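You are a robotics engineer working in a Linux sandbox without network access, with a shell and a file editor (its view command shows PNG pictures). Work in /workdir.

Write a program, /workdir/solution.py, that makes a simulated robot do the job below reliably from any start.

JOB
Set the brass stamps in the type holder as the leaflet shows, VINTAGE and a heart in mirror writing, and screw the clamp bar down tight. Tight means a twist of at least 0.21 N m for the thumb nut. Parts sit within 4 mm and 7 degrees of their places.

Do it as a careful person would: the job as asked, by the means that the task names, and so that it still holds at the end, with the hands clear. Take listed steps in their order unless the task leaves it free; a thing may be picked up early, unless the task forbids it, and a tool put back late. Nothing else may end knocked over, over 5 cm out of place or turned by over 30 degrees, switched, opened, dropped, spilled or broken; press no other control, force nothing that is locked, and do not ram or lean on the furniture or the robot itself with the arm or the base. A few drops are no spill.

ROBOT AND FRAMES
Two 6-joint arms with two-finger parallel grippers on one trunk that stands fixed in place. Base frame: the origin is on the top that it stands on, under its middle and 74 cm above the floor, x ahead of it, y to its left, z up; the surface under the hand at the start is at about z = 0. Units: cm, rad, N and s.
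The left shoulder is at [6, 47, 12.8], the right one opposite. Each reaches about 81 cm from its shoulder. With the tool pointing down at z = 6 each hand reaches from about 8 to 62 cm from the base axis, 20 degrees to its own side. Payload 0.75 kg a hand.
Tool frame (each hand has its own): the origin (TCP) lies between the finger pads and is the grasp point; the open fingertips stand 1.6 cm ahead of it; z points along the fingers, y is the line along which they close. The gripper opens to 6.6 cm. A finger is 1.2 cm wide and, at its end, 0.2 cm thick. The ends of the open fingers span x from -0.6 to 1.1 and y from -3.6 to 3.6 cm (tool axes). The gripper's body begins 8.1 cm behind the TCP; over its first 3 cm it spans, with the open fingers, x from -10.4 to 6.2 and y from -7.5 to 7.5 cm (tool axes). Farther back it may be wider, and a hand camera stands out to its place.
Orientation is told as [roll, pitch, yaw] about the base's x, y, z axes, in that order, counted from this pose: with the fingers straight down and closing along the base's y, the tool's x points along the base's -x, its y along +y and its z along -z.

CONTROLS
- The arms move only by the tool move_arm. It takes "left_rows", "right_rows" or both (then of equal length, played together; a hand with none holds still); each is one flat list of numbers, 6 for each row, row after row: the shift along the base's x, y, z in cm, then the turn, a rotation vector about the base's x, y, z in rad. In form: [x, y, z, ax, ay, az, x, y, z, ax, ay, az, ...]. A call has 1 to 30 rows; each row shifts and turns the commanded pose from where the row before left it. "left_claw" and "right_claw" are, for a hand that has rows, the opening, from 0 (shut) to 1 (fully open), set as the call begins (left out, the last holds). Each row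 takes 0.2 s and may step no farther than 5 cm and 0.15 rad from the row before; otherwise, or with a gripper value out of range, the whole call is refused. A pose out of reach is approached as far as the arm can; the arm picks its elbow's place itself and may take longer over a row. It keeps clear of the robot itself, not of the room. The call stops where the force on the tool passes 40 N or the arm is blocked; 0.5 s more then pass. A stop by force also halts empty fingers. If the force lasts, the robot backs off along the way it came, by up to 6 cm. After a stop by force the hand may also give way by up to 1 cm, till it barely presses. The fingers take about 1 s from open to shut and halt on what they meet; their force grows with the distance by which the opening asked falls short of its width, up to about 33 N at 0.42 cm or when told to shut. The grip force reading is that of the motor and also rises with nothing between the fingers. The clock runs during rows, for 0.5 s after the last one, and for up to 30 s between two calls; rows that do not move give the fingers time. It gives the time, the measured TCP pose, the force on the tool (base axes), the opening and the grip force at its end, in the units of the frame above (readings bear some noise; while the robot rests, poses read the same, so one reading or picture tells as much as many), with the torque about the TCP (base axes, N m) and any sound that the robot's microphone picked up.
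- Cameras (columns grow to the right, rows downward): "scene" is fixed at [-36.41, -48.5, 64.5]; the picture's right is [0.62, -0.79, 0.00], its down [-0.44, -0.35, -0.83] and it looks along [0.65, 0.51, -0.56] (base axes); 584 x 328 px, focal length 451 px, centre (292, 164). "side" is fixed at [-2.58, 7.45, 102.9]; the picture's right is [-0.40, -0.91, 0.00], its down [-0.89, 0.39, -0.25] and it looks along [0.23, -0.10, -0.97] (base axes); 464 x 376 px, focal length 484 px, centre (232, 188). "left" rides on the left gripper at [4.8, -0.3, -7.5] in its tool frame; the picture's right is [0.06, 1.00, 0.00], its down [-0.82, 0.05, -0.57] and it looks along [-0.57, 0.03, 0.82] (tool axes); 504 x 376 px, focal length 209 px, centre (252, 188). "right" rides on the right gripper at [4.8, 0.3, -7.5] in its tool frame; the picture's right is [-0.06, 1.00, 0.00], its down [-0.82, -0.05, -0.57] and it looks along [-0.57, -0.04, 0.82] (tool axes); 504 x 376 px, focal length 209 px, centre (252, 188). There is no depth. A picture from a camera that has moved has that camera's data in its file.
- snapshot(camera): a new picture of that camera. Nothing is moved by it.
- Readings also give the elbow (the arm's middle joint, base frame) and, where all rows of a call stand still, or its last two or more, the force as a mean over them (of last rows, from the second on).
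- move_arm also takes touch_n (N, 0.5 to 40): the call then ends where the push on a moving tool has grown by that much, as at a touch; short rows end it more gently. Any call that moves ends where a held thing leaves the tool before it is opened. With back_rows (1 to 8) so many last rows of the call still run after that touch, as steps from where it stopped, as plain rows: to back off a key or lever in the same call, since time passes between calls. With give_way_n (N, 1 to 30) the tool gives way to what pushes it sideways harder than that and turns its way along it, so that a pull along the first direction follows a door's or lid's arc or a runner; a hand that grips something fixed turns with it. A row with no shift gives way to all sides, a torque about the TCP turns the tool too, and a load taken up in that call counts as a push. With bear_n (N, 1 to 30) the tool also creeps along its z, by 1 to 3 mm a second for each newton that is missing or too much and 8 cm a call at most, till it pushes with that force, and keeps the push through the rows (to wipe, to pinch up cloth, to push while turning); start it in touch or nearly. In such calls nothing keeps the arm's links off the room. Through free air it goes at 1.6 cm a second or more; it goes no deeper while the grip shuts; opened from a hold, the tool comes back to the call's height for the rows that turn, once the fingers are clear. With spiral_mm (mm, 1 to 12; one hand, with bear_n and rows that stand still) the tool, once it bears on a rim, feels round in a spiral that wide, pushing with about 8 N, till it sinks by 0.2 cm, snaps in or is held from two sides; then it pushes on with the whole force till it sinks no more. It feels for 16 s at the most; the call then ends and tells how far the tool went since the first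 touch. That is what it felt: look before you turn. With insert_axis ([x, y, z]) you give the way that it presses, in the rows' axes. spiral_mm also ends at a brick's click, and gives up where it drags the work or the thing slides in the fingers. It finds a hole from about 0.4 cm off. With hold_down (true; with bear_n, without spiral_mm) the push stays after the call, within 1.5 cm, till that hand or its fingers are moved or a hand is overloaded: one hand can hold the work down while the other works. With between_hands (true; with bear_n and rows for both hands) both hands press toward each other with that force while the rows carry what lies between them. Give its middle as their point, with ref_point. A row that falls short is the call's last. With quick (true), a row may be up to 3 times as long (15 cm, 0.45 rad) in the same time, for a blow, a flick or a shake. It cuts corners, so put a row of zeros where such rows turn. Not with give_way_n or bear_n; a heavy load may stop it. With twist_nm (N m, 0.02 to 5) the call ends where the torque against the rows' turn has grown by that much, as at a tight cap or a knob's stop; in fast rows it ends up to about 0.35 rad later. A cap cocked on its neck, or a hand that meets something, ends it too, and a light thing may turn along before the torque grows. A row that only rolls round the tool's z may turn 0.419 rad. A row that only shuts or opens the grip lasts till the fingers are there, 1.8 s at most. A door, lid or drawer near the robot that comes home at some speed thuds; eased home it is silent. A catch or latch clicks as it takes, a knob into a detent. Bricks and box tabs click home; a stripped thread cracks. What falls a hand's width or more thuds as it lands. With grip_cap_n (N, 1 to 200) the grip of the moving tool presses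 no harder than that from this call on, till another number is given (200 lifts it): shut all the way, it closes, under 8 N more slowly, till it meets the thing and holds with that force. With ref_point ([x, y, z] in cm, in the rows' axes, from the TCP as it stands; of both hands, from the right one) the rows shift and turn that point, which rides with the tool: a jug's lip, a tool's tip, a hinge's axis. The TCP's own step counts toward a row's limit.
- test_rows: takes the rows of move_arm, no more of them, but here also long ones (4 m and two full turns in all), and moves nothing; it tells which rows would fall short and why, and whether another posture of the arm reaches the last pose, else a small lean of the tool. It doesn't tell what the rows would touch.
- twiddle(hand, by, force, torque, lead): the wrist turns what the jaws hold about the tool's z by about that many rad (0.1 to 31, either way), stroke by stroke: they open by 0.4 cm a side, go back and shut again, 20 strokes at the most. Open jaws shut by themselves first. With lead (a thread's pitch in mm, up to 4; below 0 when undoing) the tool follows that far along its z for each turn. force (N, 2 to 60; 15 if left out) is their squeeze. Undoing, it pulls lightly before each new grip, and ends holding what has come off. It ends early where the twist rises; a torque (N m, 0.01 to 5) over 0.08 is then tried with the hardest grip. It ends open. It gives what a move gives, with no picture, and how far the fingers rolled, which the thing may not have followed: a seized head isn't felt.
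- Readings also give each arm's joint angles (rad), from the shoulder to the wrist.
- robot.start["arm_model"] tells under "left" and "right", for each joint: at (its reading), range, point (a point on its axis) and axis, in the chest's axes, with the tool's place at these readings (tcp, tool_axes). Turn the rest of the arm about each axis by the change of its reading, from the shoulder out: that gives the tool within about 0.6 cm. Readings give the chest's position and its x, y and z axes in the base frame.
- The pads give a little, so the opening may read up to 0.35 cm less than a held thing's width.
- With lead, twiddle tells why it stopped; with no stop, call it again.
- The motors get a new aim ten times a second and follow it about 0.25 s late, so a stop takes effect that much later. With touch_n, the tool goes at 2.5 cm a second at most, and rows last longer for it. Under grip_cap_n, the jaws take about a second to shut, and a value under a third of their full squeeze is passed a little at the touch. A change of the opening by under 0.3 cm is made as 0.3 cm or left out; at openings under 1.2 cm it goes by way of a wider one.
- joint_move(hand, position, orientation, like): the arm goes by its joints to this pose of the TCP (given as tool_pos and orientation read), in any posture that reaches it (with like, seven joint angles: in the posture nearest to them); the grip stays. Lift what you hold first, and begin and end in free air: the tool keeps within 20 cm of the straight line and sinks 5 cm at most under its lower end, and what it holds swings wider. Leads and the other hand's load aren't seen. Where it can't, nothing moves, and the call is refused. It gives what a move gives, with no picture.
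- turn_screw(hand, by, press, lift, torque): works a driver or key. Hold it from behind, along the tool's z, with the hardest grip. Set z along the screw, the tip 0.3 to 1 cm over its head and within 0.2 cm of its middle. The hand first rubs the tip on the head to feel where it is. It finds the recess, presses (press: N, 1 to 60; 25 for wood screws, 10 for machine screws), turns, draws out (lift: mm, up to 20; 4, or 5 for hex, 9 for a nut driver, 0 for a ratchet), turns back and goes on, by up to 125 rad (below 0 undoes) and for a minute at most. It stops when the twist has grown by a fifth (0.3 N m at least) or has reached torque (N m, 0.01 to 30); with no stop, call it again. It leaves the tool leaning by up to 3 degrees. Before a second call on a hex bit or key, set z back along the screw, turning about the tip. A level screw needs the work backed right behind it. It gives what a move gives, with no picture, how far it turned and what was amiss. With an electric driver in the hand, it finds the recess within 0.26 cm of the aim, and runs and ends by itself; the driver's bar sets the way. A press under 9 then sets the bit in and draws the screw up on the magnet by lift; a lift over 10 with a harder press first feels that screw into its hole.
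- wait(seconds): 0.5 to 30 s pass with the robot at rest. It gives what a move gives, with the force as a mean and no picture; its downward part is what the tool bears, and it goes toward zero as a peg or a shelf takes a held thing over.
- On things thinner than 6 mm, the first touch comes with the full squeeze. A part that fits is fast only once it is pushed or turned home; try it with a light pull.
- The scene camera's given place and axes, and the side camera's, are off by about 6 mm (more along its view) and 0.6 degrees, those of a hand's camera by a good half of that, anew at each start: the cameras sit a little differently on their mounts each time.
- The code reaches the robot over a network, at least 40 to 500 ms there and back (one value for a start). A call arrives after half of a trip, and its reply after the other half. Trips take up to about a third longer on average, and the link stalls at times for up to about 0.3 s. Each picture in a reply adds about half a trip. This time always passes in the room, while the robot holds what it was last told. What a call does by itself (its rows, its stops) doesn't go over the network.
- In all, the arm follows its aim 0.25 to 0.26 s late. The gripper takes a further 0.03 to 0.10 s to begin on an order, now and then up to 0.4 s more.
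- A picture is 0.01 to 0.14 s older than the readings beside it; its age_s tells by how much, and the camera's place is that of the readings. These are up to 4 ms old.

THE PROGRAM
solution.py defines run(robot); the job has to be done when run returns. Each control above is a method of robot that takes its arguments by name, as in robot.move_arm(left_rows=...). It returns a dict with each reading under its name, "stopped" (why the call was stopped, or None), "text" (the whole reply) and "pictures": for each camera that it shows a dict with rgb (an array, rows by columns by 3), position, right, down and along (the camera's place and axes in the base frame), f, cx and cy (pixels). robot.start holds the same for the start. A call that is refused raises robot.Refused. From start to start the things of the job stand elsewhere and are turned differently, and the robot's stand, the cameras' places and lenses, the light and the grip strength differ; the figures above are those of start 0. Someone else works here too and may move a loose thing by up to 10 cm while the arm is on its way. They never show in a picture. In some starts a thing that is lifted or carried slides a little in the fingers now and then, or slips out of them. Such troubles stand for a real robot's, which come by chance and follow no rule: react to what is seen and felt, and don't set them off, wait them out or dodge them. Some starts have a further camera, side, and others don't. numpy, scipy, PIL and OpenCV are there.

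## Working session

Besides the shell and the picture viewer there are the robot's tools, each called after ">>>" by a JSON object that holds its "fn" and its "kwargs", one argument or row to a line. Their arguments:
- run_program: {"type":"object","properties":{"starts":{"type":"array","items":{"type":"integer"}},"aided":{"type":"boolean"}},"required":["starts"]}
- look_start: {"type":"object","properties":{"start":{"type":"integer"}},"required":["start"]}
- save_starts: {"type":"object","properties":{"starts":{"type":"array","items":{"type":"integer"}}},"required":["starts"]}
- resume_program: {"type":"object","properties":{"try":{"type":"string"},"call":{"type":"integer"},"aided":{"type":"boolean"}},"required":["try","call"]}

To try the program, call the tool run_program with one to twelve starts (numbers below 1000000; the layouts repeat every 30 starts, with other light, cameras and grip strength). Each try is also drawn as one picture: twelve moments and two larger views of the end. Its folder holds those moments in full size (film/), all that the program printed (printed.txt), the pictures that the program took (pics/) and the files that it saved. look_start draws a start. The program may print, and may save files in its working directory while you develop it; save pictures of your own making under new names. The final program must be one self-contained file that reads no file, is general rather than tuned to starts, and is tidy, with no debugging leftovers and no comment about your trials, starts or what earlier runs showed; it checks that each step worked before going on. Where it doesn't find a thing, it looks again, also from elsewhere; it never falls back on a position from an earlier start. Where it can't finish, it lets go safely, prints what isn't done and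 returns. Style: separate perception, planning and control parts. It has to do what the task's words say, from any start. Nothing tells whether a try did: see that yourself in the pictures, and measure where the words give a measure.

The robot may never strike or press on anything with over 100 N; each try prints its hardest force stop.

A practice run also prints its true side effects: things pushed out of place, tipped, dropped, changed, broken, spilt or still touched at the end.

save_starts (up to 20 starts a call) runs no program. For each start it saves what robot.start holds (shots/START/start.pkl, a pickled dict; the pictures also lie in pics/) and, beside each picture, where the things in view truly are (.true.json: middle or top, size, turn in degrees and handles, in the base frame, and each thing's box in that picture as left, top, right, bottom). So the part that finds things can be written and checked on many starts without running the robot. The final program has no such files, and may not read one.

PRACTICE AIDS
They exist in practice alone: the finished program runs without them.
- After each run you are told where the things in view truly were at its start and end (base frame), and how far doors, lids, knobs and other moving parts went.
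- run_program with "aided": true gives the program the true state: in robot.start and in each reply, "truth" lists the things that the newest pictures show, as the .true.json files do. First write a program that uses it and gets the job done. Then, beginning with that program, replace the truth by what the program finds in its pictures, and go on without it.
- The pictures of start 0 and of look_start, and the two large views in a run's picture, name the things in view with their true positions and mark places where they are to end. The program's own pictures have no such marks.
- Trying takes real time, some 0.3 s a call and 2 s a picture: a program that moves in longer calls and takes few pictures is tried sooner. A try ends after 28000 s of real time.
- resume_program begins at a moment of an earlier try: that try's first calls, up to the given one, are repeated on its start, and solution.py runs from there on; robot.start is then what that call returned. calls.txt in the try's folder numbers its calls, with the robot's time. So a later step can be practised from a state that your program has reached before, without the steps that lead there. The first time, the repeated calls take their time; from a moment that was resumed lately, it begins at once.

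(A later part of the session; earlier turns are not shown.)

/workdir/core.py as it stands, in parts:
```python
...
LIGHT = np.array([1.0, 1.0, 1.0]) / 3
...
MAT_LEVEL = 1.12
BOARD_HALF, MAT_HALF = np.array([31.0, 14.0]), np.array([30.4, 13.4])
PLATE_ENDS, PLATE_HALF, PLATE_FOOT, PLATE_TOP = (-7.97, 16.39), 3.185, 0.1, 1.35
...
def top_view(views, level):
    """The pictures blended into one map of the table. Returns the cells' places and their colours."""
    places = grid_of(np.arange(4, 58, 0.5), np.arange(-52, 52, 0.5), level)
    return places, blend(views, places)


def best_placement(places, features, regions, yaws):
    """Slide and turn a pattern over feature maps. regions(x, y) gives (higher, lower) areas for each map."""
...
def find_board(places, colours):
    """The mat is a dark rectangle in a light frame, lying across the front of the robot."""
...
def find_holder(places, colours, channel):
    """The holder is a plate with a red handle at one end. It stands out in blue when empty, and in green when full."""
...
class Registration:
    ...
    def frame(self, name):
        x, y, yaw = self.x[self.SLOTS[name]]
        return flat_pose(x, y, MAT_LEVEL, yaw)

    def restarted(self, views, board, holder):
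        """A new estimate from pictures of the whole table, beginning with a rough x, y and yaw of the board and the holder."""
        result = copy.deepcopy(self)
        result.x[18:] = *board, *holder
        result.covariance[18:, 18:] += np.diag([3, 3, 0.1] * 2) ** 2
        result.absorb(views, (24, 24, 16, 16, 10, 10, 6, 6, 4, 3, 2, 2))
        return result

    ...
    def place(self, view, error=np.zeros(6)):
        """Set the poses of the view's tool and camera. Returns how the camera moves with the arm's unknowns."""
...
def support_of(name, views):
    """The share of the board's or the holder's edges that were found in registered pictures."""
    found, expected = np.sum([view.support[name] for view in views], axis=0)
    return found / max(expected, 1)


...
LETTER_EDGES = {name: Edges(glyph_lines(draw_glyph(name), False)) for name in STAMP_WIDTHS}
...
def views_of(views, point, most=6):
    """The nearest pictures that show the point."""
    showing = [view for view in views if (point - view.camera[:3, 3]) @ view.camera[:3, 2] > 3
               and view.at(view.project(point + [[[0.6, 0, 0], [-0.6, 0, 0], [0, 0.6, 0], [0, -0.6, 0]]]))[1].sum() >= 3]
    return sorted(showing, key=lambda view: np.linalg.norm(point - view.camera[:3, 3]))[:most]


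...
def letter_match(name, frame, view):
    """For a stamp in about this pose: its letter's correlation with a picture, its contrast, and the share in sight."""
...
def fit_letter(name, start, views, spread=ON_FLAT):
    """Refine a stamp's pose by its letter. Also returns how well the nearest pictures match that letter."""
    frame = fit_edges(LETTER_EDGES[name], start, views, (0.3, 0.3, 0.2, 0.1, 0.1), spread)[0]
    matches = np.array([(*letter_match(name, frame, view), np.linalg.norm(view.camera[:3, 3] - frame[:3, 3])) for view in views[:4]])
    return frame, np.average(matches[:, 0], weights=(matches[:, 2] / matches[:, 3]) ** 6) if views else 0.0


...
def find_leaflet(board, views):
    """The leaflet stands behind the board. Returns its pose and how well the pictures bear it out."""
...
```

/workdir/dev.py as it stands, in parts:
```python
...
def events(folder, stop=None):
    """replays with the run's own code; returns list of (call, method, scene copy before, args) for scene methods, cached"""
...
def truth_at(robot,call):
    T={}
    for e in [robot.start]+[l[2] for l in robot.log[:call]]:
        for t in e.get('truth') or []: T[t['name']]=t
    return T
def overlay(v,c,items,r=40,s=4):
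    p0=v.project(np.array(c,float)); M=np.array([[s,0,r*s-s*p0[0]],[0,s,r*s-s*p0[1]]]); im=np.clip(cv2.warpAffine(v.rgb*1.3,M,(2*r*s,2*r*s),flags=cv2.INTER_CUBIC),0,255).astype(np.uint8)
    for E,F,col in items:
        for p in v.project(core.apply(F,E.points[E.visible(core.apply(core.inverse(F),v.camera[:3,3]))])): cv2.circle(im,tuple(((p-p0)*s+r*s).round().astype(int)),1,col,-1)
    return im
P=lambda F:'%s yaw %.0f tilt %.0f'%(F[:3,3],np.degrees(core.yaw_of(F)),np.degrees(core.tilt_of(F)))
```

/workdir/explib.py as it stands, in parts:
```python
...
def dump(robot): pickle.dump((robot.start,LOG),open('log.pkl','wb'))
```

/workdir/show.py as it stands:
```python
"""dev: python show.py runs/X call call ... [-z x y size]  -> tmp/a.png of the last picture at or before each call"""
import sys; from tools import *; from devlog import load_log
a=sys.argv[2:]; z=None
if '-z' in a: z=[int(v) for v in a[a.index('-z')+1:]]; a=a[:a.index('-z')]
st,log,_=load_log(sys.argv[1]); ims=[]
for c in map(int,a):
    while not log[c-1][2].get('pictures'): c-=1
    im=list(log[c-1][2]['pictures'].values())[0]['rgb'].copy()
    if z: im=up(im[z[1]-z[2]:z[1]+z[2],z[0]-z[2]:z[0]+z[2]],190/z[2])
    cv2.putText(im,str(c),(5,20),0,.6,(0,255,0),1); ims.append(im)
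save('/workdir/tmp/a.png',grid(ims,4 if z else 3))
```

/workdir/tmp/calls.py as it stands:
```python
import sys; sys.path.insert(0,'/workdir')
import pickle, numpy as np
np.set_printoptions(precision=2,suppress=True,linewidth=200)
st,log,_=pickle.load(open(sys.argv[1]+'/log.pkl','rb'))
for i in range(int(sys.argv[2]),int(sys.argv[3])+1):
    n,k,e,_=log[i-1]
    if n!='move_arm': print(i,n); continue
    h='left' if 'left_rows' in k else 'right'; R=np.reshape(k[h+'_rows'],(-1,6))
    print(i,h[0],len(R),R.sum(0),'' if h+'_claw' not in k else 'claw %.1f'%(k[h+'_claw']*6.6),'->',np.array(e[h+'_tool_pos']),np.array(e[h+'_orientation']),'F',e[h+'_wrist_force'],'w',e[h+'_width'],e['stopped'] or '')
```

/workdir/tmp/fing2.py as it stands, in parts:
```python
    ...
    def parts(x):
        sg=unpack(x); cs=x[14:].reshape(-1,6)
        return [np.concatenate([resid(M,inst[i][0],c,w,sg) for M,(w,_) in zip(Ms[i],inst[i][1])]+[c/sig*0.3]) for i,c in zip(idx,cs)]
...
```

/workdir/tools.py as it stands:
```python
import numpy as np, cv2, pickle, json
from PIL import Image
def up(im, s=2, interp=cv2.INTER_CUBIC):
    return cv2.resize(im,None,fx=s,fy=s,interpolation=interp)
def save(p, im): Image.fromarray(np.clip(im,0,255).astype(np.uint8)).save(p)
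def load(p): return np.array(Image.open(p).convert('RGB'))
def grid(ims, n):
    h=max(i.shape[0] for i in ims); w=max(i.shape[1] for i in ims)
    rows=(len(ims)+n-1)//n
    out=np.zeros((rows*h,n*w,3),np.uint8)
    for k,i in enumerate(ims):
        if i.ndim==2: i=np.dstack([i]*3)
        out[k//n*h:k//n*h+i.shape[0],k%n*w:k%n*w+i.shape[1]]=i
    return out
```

```bash
cd /workdir && grep -n -v "in hand\|lined\|lower" runs/019_start91/trace.txt | sed -n 1,90p | cut -c1-220; python tmp/calls.py runs/019_start91 345 368 | cut -c1-160
```

```text
1:  18 survey
2:  67 survey done: holder [20.18  0.77  1.12] yaw -89 tilt 0 sought ['T', 'A', 'bar', 'nut'] unknown [[38.0, 25.0], [30.0, 30.0], [37.0, -24.0], [16.0, -33.0]]
3:  76       track True {'board': (83, 93), 'holder': (121, 142)} [-0.05 -0.12  0.  ]
4:  77 inspected [37.74 24.95  0.92] sought ['T', 'A', 'nut'] unknown [[30.0, 30.0], [37.0, -24.0], [16.0, -33.0]]
5:  77       [37.25 24.87  1.43] yaw 69 tilt 21 | bar [-23.85  17.71   0.31] yaw 157 tilt 21 | true [-23.8   17.62] z 0.28 yaw 157 tilt 22
6:  87 inspected [29.81 29.61  0.78] sought ['T', 'A'] unknown [[37.0, -24.0], [16.0, -33.0]]
7:  87       [29.35 29.25  1.33] yaw -125 tilt 34 | nut [-28.41   9.96   0.21] yaw -36 tilt 34 | true [-28.33   9.8 ] z 0.18 yaw 49 tilt 32
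8:  97 inspected [ 37.09 -23.91   1.48] sought ['T', 'A'] unknown [[16.0, -33.0]]
9: 107 inspected [ 16.38 -32.65   1.7 ] sought ['T'] unknown []
10: 107       [ 16.02 -32.44   2.34] yaw -61 tilt 0 | A [33.11 -4.7   1.22] yaw 28 tilt 0 | true [33.12 -4.68] z 1.18 yaw 27 tilt 0
11: 107 !!!! Setback: not found: T
12: 107 survey
13: 157       confirm bar True [ 0.   -0.03 -0.  ] 0.71
14: 157       confirm nut True [ 0.01 -0.01 -0.01] 0.87
15: 157 survey done: holder [20.12  0.74  1.12] yaw -89 tilt 0 sought [] unknown []
16: 158 PICK V left [33.29  4.9   2.33] yaw 176 tilt 0 lean 0 open 3.8 cost 0.1 -> [30.    0.    2.27] yaw 176 tilt 0
17: 165    held [0.34 0.   1.12] want [0.27 0.   1.2 ] w 1.91 f 33.1
20: 170    release [0.87 9.86 1.2 ] yaw -95 tilt 0 F [-0.2, -0.7, 3.8]
21: 173    check V [0.9  9.82 1.15] yaw -95 tilt 0 | true [0.97 9.78] z 1.18 yaw -95 tilt 0
22: 174 PICK V right [29.97 -0.07  2.27] yaw 176 tilt 0 lean 0 open 4.0 cost 0.1 -> seat
23: 183    held [ 0.32 -0.    1.42] want [0.27 0.   1.6 ] w 2.11 f 32.9
28: 191    release [13.98  0.02  2.8 ] yaw 0 tilt 1 F [0.8, 7.2, -2.7]
29: 194    check V [14.18  0.    2.53] yaw 0 tilt 0 | true [14.   -0.04] z 2.58 yaw 0 tilt 0
30: 194 PICK I right [ 17.6  -25.84   2.35] yaw -25 tilt 0 lean 0 open 4.0 cost 0.0 -> seat
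31: 202    held [-0.16  0.    1.54] want [-0.08  0.    1.6 ] w 2.09 f 32.8
36: 213    release [12.46 -0.01  2.67] yaw -0 tilt 0 F [0.7, 5.3, 0.7]
37: 216    check I [12.58 -0.01  2.53] yaw -0 tilt 0 | true [12.4  -0.02] z 2.58 yaw 179 tilt 0
38: 216 PICK N right [ 11.35 -12.64   2.35] yaw -68 tilt 0 lean 0 open 4.0 cost 0.1 -> seat
39: 224    held [0.28 0.   1.48] want [0.22 0.   1.6 ] w 2.11 f 32.5
44: 232    release [10.75 -0.04  2.69] yaw -0 tilt 1 F [1.2, 4.3, -0.2]
45: 235    check N [10.82 -0.02  2.53] yaw -1 tilt 0 | true [10.7   0.01] z 2.58 yaw -1 tilt 0
46: 235 PICK T right [ 34.11 -30.86   2.3 ] yaw -3 tilt 0 lean 0 open 4.0 cost 0.0 -> seat
47: 245    held [ 0.05 -0.    1.6 ] want [0.17 0.   1.6 ] w 2.1 f 33.0
52: 254    release [ 9.12 -0.04  2.7 ] yaw 0 tilt 1 F [1.0, 5.7, -1.5]
53: 257    check T [ 9.16 -0.02  2.53] yaw -0 tilt 0 | true [ 9.1  -0.06] z 2.58 yaw 0 tilt 0
54: 257 PICK A right [ 16.03 -32.53   2.37] yaw -63 tilt 0 lean 10 open 4.0 cost 0.3 -> [30.    0.    2.27] yaw 117 tilt 0
55: 264    held [ 0.32 -0.    1.18] want [0.27 0.   1.2 ] w 2.06 f 32.8
58: 269    release [0.89 9.76 1.23] yaw -153 tilt 0 F [0.3, 0.0, 0.3]
59: 272    check A [0.88 9.76 1.15] yaw -153 tilt 0 | true [0.97 9.78] z 1.18 yaw -153 tilt 0
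60: 272 PICK A right [29.95 -0.02  2.27] yaw 118 tilt 0 lean 0 open 4.0 cost 0.0 -> seat
61: 280    held [0.33 0.   1.68] want [0.27 0.   1.6 ] w 2.11 f 33.3
66: 289    release [7.21 0.03 2.77] yaw -0 tilt 0 F [2.0, 6.9, -1.4]
67: 292    check A [7.17 0.04 2.53] yaw 0 tilt 0 | true [7.2  0.07] z 2.58 yaw 0 tilt 0
68: 292 PICK G right [ 31.83 -24.55   2.34] yaw -75 tilt 0 lean 0 open 4.0 cost 0.1 -> seat
69: 299    held [0.38 0.   1.46] want [0.27 0.   1.6 ] w 2.11 f 32.7
74: 308    release [4.83 0.02 2.68] yaw 0 tilt 1 F [2.6, 8.2, -2.6]
75: 311    check G [4.91 0.01 2.53] yaw -2 tilt 0 | true [5.   0.01] z 2.58 yaw 0 tilt 0
76: 311 PICK E right [ 13.46 -18.49   2.36] yaw 152 tilt 0 lean 0 open 4.0 cost 0.0 -> seat
77: 319    held [ 0.17 -0.    1.57] want [0.12 0.   1.6 ] w 2.1 f 32.7
82: 327    release [ 2.99 -0.03  2.58] yaw -0 tilt 0 F [1.7, 6.5, -0.5]
83: 330    check E [ 3.07 -0.03  2.53] yaw 0 tilt 0 | true [ 3.1  -0.05] z 2.58 yaw 0 tilt 0
84: 330 PICK heart right [ 33.78 -10.5    2.31] yaw -89 tilt 0 lean 0 open 4.0 cost 0.1 -> seat
85: 341    held [0.28 0.   1.58] want [0.27 0.   1.6 ] w 2.12 f 33.1
90: 348    release [1.03 0.01 2.58] yaw 0 tilt 0 F [0.8, 6.9, -1.0]
91: 351    check heart [0.99 0.01 2.53] yaw 0 tilt 0 | true [ 1.   -0.02] z 2.58 yaw 0 tilt 0
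92: 360       track True {'board': (60, 60), 'holder': (122, 145)} [-0.01 -0.12  0.  ]
93: 367       confirm I False [0. 0. 0.] 0.93
94: 367 !!!! Setback: not seated: I
95: 367 survey
96: 416       confirm bar True [ 0.05 -0.    0.  ] 0.73
97: 416       confirm nut True [0.02 0.01 0.02] 0.88
98: 416 survey done: holder [20.14  0.72  1.12] yaw -89 tilt 0 sought ['I'] unknown []
99: 416 !!!! Setback: not found: I
100: 416 survey
101: 466       confirm bar True [-0.   -0.01 -0.  ] 0.74
102: 466       confirm nut True [-0.01  0.   -0.01] 0.90
103: 466 survey done: holder [20.14  0.73  1.12] yaw -89 tilt 0 sought ['I'] unknown []
104: 466 !!!! Setback: not found: I
105: 466 survey
106: 516       confirm bar True [-0.06  0.02  0.  ] 0.71
107: 516       confirm nut True [-0.03  0.    0.02] 0.86
108: 516 survey done: holder [20.11  0.74  1.12] yaw -89 tilt 0 sought ['I'] unknown []
109: 516 !!!! Setback: not found: I
110: 516 survey
111: 566       confirm bar True [ 0.06  0.03 -0.  ] 0.73
112: 566       confirm nut True [ 0.03  0.01 -0.02] 0.90
113: 566 survey done: holder [20.14  0.72  1.12] yaw -89 tilt 0 sought ['I'] unknown []
114: 566 !!!! Setback: not found: I
115: 566 survey
116: 616       confirm bar True [-0.02 -0.01  0.  ] 0.74
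117: 616       confirm nut True [-0.   -0.    0.01] 0.90
118: 616 survey done: holder [20.13  0.73  1.12] yaw -89 tilt 0 sought ['I'] unknown []
119: 616 !!!! Setback: not found: I
120: 616 survey
121: 666       confirm bar True [-0.04  0.    0.  ] 0.72
122: 666       confirm nut True [-0.04  0.01  0.  ] 0.86
123: 666 survey done: holder [20.11  0.75  1.12] yaw -89 tilt 0 sought ['I'] unknown []
124: 666 !!!! Setback: not found: I
125: 666 survey
126: 716       confirm bar True [ 0.06  0.02 -0.  ] 0.74
345 r 3 [-0.12  0.05 -1.47  0.    0.    0.  ]  -> [20.4   0.71  6.71] [-0.07  0.02  1.6 ] F [0.5, 1.4, 0.8] w 2.12 
346 snapshot
347 r 3 [ 0.01  0.04 -1.23 -0.   -0.    0.  ]  -> [20.36  0.74  5.47] [-0.07  0.02  1.6 ] F [0.6, 1.2, 3.5] w 2.12 
348 r 3 [ 0.5  -0.66  1.17  0.02 -0.01  0.  ]  -> [20.38  0.2   5.47] [-0.07  0.02  1.61] F [0.8, 6.9, -1.0] w 2.12 
349 r 2 [0. 0. 0. 0. 0. 0.] claw 3.4 -> [20.46  0.15  5.46] [-0.07  0.02  1.61] F [1.8, 5.0, -0.5] w 3.42 
350 r 4 [-0.02  0.38  5.51  0.02 -0.01 -0.01]  -> [20.54  0.11 10.5 ] [-0.07  0.02  1.61] F [0.5, -0.1, -1.6] w 3.42 
351 snapshot
352 r 18 [ 3.73 -9.84 -1.73 -0.19 -0.    1.84] claw 6.6 -> [24.25 -9.34  9.76] [ 0.05  0.06 -2.83] F [1.9, 5.4, -0.4] w 6.6 
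353 snapshot
354 r 30 [-7.17 -1.83 -0.24  0.26  0.01 -3.14] claw 6.6 -> [ 17.51 -11.15   9.77] [-0.04 -0.06  0.32] F [1.1, 4.1, -0.5] w 6.6 
355 snapshot
356 r 3 [ 0.37  0.42  1.46  0.02 -0.01  0.  ]  -> [ 17.55 -11.26  10.64] [-0.04 -0.07  0.31] F [-0.6, 0.0, -2.9] w 6.6 
357 r 12 [ 2.23  4.46 -1.53 -0.1   0.    0.99] claw 6.6 -> [19.74 -6.67  9.85] [-0.07  0.    1.31] F [-2.1, -4.3, -1.0] w 6.6 
358 snapshot
359 r 22 [-1.3   6.75  0.14  0.19  0.01 -2.36] claw 6.6 -> [18.86 -0.15  9.8 ] [ 0.05 -0.05 -1.05] F [-0.9, -6.0, -0.9] w 6.6 
360 snapshot
361 r 3 [ 0.25 -0.11  2.18  0.02 -0.01  0.  ]  -> [18.9  -0.13 10.85] [ 0.06 -0.05 -1.06] F [-0.4, -0.8, -2.3] w 6.6 
362 r 27 [  7.77 -47.28   7.66  -0.19   0.07   1.05]  -> [ 26.3  -46.82  19.98] [-0.08 -0.01 -0.01] F [-1.9, 1.0, -1.9] w 6.6 
363 l 19 [ -9.36 -44.23 -10.01  -0.02   0.06   0.7 ] claw 6.6 -> [17.19  2.18 10.01] [-0.01  0.01  0.75] F [-1.7, 5.8, -0.7] w 6.6 
364 snapshot
365 l 30 [ 5.94  5.28  0.17  0.01 -0.13 -3.13] claw 6.6 -> [22.82  7.01  9.73] [ 0.   -0.01 -2.38] F [1.3, -5.0, 0.3] w 6.6 
366 snapshot
367 l 3 [-0.03 -0.43  1.55 -0.01 -0.01  0.  ]  -> [22.83  7.06 10.78] [-0.   -0.01 -2.38] F [0.3, -0.4, -2.1] w 6.6 
368 l 22 [-6.95 21.36  4.89  0.03  0.07  2.43] claw 6.6 -> [15.99 27.8  17.26] [-0.01  0.01  0.04] F [-0.1, -2.4, 1.4] w 6.6 
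```

```bash
cd /workdir && python show.py runs/019_start91 353 355 358 360 364 366
```

```text
(no output)
```

View /workdir/tmp/a.png

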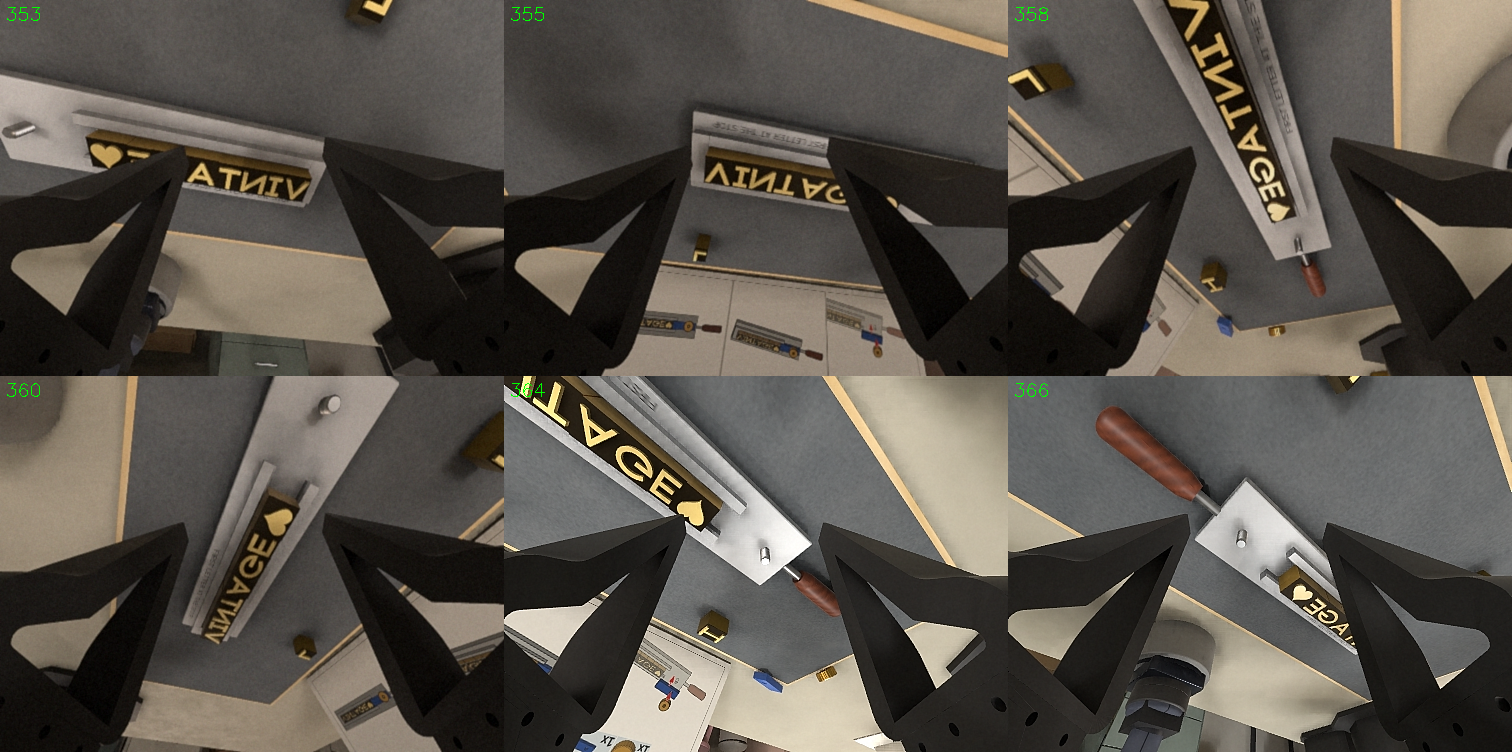

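```bash
cd /workdir && cat > tmp/f1.py <<'E'
from dev import *
ev,robot=events('runs/019_start91',368)
pickle.dump([e for e in ev if e[0]>=360 or e[0] in(97,)],open('tmp/e91.pkl','wb'))
ims=[]
for c,m,sc,a,k,r in ev:
    if c==367 and m=='confirm':
        n=a[0]; F=sc.parts[n]; vs=core.views_of(a[1],F[:3,3])
        G,s=core.fit_letter(n,F,vs)
        print(n,r,'%.2f'%s,(G-F)[:3,3],[np.round(core.letter_match(n,G,v),2) for v in vs[:4]])
        if n in'IT': ims+=[overlay(v,F[:3,3]+[0,0,1],[(core.LETTER_EDGES[n],F,(255,0,0)),(core.LETTER_EDGES[n],G,(0,255,0))]) for v in vs[:4]]
save('tmp/a.png',grid(ims,4))
E
PYTHONPATH=. python tmp/f1.py
```

```text
Traceback (most recent call last):
  File "/workdir/tmp/f1.py", line 1, in <module>
    from dev import *
  File "/workdir/dev.py", line 2, in <module>
    import sys, importlib.util, numpy as np, cv2, pickle, os
ModuleNotFoundError: No module named 'cv2'
```

View /workdir/tmp/a.png

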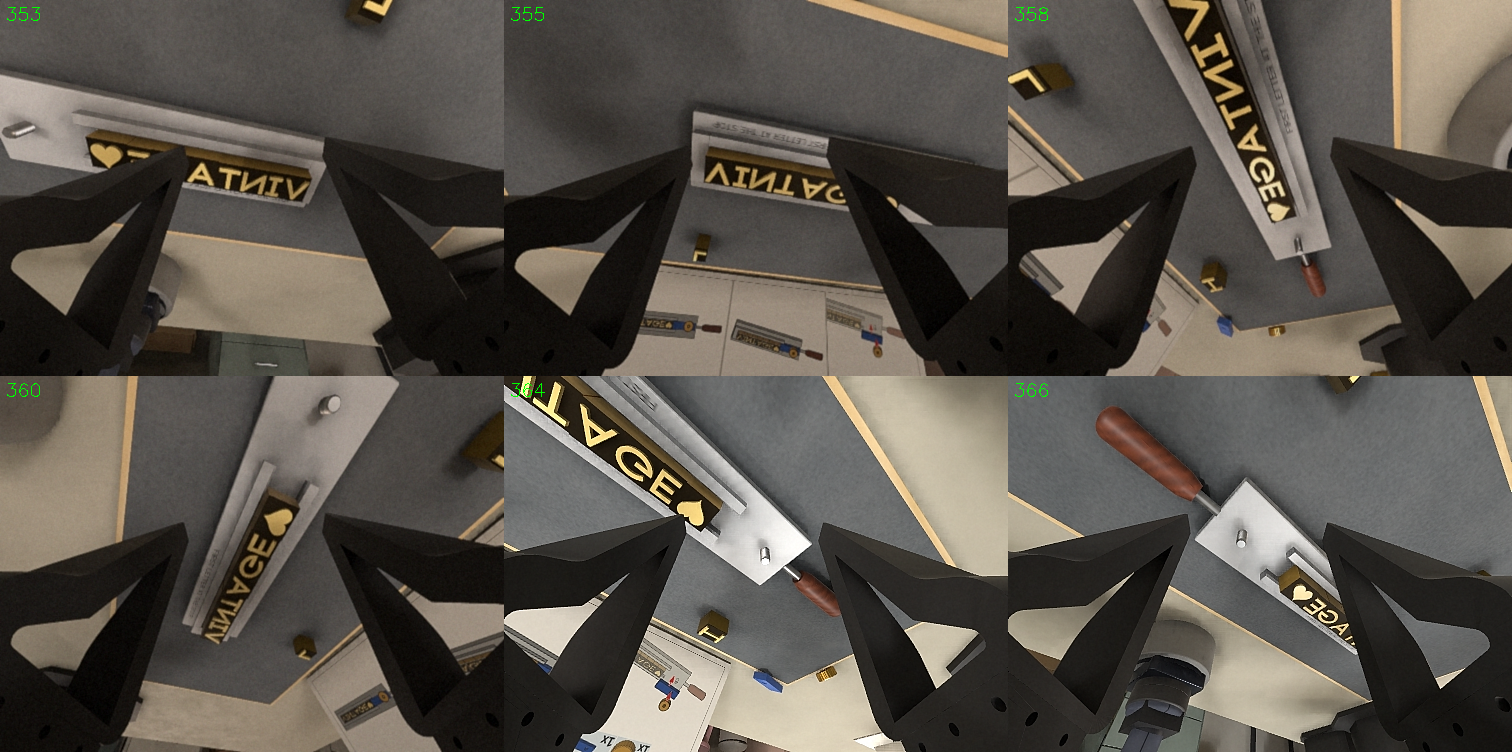

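```bash
cd /workdir && echo $PYTHONPATH && cat > py <<'E'
#!/bin/sh
PYTHONPATH=/workdir:$PYTHONPATH exec python "$@"
E
chmod +x py && ./py tmp/f1.py
```

```text
V True 0.95 [-0.02  0.23  0.03] [array([0.96, 0.82, 0.7 ]), array([0.95, 0.78, 1.  ]), array([0.94, 0.74, 1.  ]), array([0.94, 0.47, 1.  ])]
I False 0.36 [0.04 0.02 0.02] [array([0.41, 0.62, 1.  ]), array([0.2 , 0.52, 1.  ]), array([0.32, 0.6 , 1.  ]), array([0.9 , 0.51, 1.  ])]
N True 0.95 [-0.    0.05  0.06] [array([0.96, 0.83, 1.  ]), array([0.96, 0.72, 1.  ]), array([0.93, 0.76, 1.  ]), array([0.95, 0.6 , 1.  ])]
T True 0.96 [0.04 0.05 0.04] [array([0.97, 0.82, 1.  ]), array([0.96, 0.76, 1.  ]), array([0.96, 0.72, 1.  ]), array([0.89, 0.77, 0.91])]
A True 0.94 [0.01 0.04 0.07] [array([0.97, 0.74, 1.  ]), array([0.97, 0.76, 0.82]), array([0.87, 0.76, 1.  ]), array([0.95, 0.7 , 1.  ])]
G True 0.93 [ 0.04 -0.02  0.05] [array([0.96, 0.71, 1.  ]), array([0.89, 0.79, 1.  ]), array([0.95, 0.7 , 1.  ]), array([0.85, 0.63, 0.93])]
E True 0.92 [0.03 0.07 0.05] [array([0.89, 0.8 , 1.  ]), array([0.94, 0.7 , 1.  ]), array([0.95, 0.65, 1.  ]), array([0.85, 0.64, 1.  ])]
heart True 0.97 [0.04 0.04 0.04] [array([0.98, 0.75, 1.  ]), array([0.97, 0.78, 0.87]), array([0.96, 0.65, 1.  ]), array([0.97, 0.75, 0.69])]
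```

View /workdir/tmp/a.png

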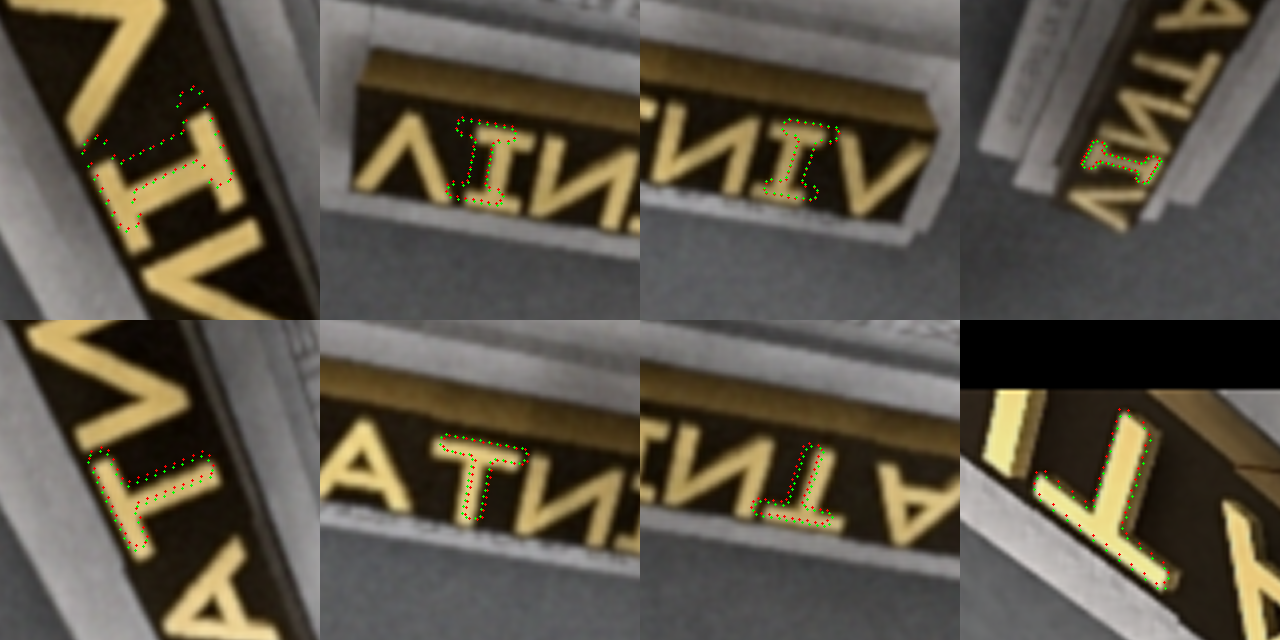

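```bash
cd /workdir && cat > tmp/f2.py <<'E'
from dev import *
from core import *
ev,robot=events('runs/019_start117',168)
ims=[]
for c,m,sc,a,k,r in ev:
    if m!='register': continue
    views=a[0]
    for v in views: sc.registration.place(v)
    board=find_board(*top_view(views, MAT_LEVEL + 0.5))
    print(c,'board',board,sc.gains)
    holders=[find_holder(*top_view(views, MAT_LEVEL + PLATE_TOP), ch) for ch in (2, 1)]
    ims.append(up(np.nan_to_num(top_view(views, MAT_LEVEL + PLATE_TOP)[1]).clip(0,255).astype(np.uint8),3))
    for h in holders:
        reg=sc.registration.restarted(views,board,h)
        L,s=find_leaflet(reg.frame('board'),views)
        print('  ',h,reg.x[18:],[round(support_of(n,views),2) for n in('board','holder')],P(L),s)
save('tmp/a.png',grid(ims,2))
E
./py tmp/f2.py; python show.py runs/019_start117 26 28 51 53 30 55; cp tmp/a.png tmp/b.png; ./py tmp/f2.py >/dev/null
```

```text
67 board [32.    3.5  -1.43] {}
   [ 18.5  -14.5    1.52] [ 30.78   1.99  -1.51  16.98 -15.18   1.52] [np.float64(0.15), np.float64(0.91)] [45.48  0.03  0.  ] yaw 1 tilt 26 0.5636092248392599
   [ 18.5  -14.5    1.52] [ 30.78   1.99  -1.51  16.98 -15.18   1.52] [np.float64(0.15), np.float64(0.91)] [45.48  0.03  0.  ] yaw 1 tilt 26 0.5636092248392599
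117 board [32.    3.5  -1.43] {'left': array([0.66, 0.65, 0.64], dtype=float32), 'right': array([0.64, 0.64, 0.64], dtype=float32)}
   [ 18.5  -15.     1.52] [ 30.13   2.06  -1.54  16.93 -15.13   1.53] [np.float64(0.21), np.float64(0.92)] [45.96  0.03 -0.  ] yaw 2 tilt 26 0.5140560799894618
   [ 18.5  -15.     1.52] [ 30.13   2.06  -1.54  16.93 -15.13   1.53] [np.float64(0.21), np.float64(0.92)] [45.96  0.03 -0.  ] yaw 2 tilt 26 0.5140560799894618
167 board [32.    3.5  -1.47] {'left': array([0.66, 0.65, 0.64], dtype=float32), 'right': array([0.64, 0.64, 0.64], dtype=float32)}
   [ 18.5  -14.5    1.52] [ 30.2    1.9   -1.54  16.79 -15.39   1.52] [np.float64(0.19), np.float64(0.93)] [45.15 -0.07 -0.  ] yaw 1 tilt 26 0.5396120930329749
   [ 18.5  -14.5    1.52] [ 30.2    1.9   -1.54  16.79 -15.39   1.52] [np.float64(0.19), np.float64(0.93)] [45.15 -0.07 -0.  ] yaw 1 tilt 26 0.5396120930329749
```

View /workdir/tmp/b.png

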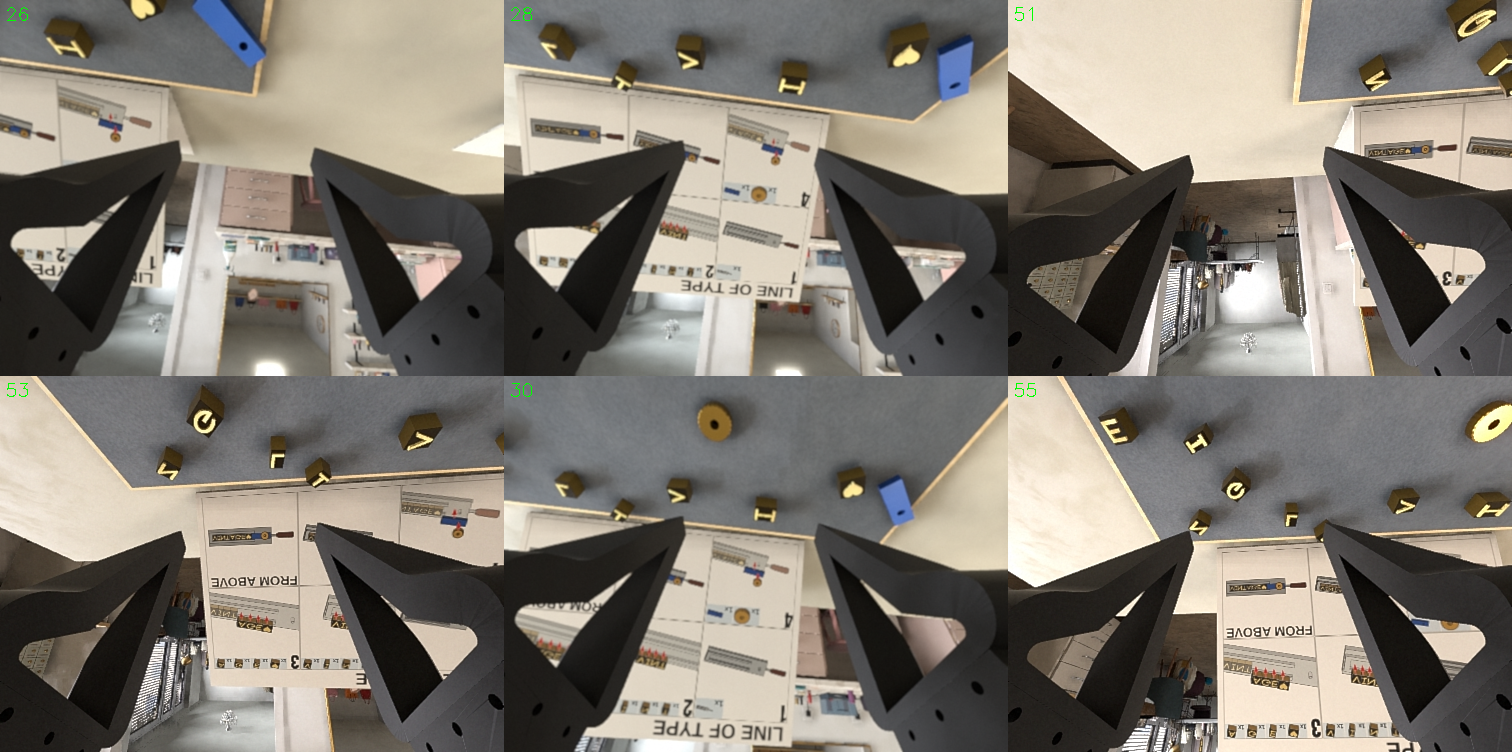

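View /workdir/tmp/a.png

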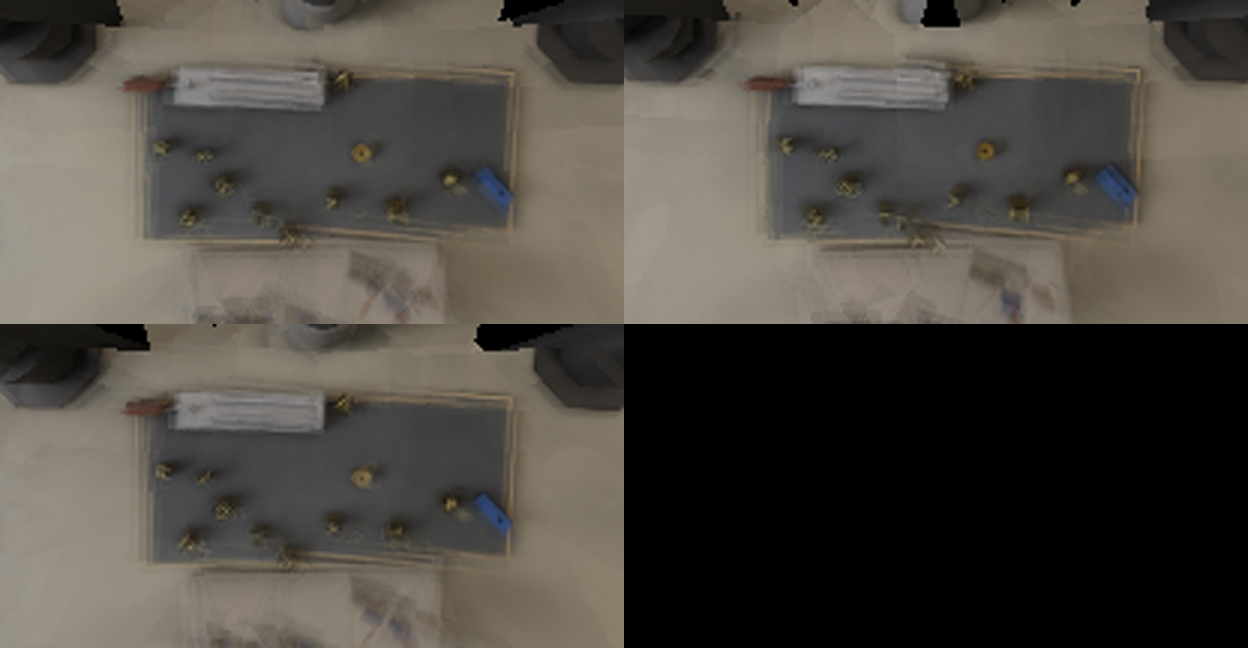

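```bash
cd /workdir && cat edit.py && cat > tmp/mksurv.py <<'E'
# cache of first surveys: uint8 pictures to keep files small
from dev import *
import glob,sys
for f in sys.argv[1:]:
    out='tmp/surv/'+os.path.basename(f)+'.pkl'
    if os.path.exists(out): continue
    ev,robot=events(f,70)
    for c,m,sc,a,k,r in ev:
        if m=='register':
            views=a[0]
            for v in views:
                sc.registration.place(v); v.rgb=v.rgb.astype(np.float16)
            T=truth_at(robot,67)
            pickle.dump((sc,views,T),open(out,'wb')); break
E
mkdir -p tmp/surv && time ./py tmp/mksurv.py runs/019_* && ls -la tmp/surv && cat > tmp/f3.py <<'E'
from dev import *
from core import *
import glob,time
def boards(places, colours):
    def pattern(depth,band):
        def regions(x, y):
            outside = np.maximum(np.abs(x) - MAT_HALF[0], np.abs(y) - MAT_HALF[1])
            return [((outside > 0) & (outside < band), (outside < 0) & (outside > -depth))]
        return regions
    light = colours @ LIGHT
    light = np.clip(light / np.nanmedian(light), 0.55, 1.0)
    return [best_placement(places, [light], pattern(*d), np.radians(np.arange(-120, -59, 2))) for d in ((4,2),(14,2),(2,2))]
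for f in sorted(glob.glob('tmp/surv/*.pkl')):
    sc,views,T=pickle.load(open(f,'rb'))
    for v in views: v.rgb=v.rgb.astype(np.float32)
    t=T['type board']; tb=np.r_[t['centre'][:2],np.radians(t['yaw'])]
    bs=boards(*top_view(views, MAT_LEVEL + 0.5)); h=find_holder(*top_view(views, MAT_LEVEL + PLATE_TOP), 2)
    s=f[9:-4]
    for b in bs:
        t0=time.time(); reg=sc.registration.restarted(views,b,h)
        s+=' | %s %.2f %.2f'%((b-tb)*[1,1,57],support_of('board',views),support_of('holder',views))
    print(s,'%.1fs'%(time.time()-t0))
E
./py tmp/f3.py
```

```text
def sub(p,*pairs):
    p='/workdir/src/'+p; s=open(p).read()
    for a,b in pairs:
        assert s.count(a)==1,(p,s.count(a),a); s=s.replace(a,b)
    open(p,'w').write(s)
total 284456
drwxr-xr-x 2 agent agent     4096 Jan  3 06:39 .
drwxr-xr-x 3 agent agent     4096 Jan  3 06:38 ..
-rw-r--r-- 1 agent agent 36408046 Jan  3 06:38 019_start117.pkl
-rw-r--r-- 1 agent agent 36408046 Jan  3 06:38 019_start123.pkl
-rw-r--r-- 1 agent agent 36408046 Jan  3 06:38 019_start130.pkl
-rw-r--r-- 1 agent agent 36408046 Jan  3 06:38 019_start134.pkl
-rw-r--r-- 1 agent agent 36408046 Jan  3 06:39 019_start136.pkl
-rw-r--r-- 1 agent agent 36408046 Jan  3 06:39 019_start137.pkl
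-rw-r--r-- 1 agent agent 36408046 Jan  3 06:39 019_start138.pkl
-rw-r--r-- 1 agent agent 36408046 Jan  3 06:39 019_start91.pkl
019_start117 | [3.   1.5  7.96] 0.19 0.91 | [3.   1.5  7.96] 0.19 0.91 | [0.5 0.5 0. ] 0.82 0.95 0.4s
019_start123 | [-2.   1.2  0. ] 0.92 0.97 | [-1.5   1.2  -1.99] 0.92 0.97 | [-1.5  1.2  0. ] 0.92 0.97 0.5s
019_start130 | [0. 0. 0.] 0.97 0.96 | [0. 0. 0.] 0.97 0.96 | [0. 0. 0.] 0.97 0.96 0.6s
019_start134 | [0. 1. 0.] 0.97 0.98 | [0.   1.5  1.99] 0.97 0.97 | [0. 1. 0.] 0.97 0.98 0.6s
019_start136 | [-1.   0.5  0. ] 0.96 0.96 | [-1.    0.5  -1.99] 0.96 0.96 | [-1.   0.5  0. ] 0.96 0.96 0.7s
019_start137 | [-0.5 -1.   0. ] 0.88 0.96 | [-0.5 -1.   0. ] 0.88 0.96 | [-0.5 -1.   0. ] 0.88 0.96 0.5s
019_start138 | [-0.7  0.8  0. ] 0.86 0.94 | [-0.7  0.8  0. ] 0.86 0.94 | [-0.7  0.8  0. ] 0.86 0.94 0.6s
019_start91 | [ 0.9  -0.5   2.98] 0.92 0.97 | [ 0.9  -0.5   2.98] 0.92 0.97 | [ 0.9  -0.5   2.98] 0.92 0.97 0.4s
real	1m50.311s
user	1m44.281s
sys	0m4.795s
```

```bash
cd /workdir && sed -i 's/((4,2),(14,2),(2,2))/((2,2),(4,4),(14,14))/' tmp/f3.py && ./py tmp/f3.py
```

```text
019_start117 | [0.5 0.5 0. ] 0.82 0.95 | [0.5 0.5 0. ] 0.82 0.95 | [1.5  1.   1.99] 0.82 0.95 0.6s
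019_start123 | [-1.5  1.2  0. ] 0.92 0.97 | [-1.5  1.2  0. ] 0.92 0.97 | [-1.    1.2  -1.99] 0.92 0.97 0.7s
019_start130 | [0. 0. 0.] 0.97 0.96 | [0.5 0.  0. ] 0.97 0.96 | [0. 0. 0.] 0.97 0.96 0.4s
019_start134 | [0. 1. 0.] 0.97 0.98 | [0. 1. 0.] 0.97 0.98 | [0. 1. 0.] 0.97 0.98 0.7s
019_start136 | [-1.   0.5  0. ] 0.96 0.96 | [-1.   0.5  0. ] 0.96 0.96 | [-1.   0.5  0. ] 0.96 0.96 0.7s
019_start137 | [-0.5 -1.   0. ] 0.88 0.96 | [-0.5 -1.   0. ] 0.88 0.96 | [-0.5 -1.   0. ] 0.88 0.96 0.7s
019_start138 | [-0.7  0.8  0. ] 0.86 0.94 | [-0.7  0.8  0. ] 0.86 0.94 | [-0.7  0.3  0. ] 0.85 0.94 0.7s
019_start91 | [ 0.9  -0.5   2.98] 0.92 0.97 | [ 1.4  -0.5   2.98] 0.92 0.97 | [ 0.9  -0.5   2.98] 0.92 0.97 0.5s
```

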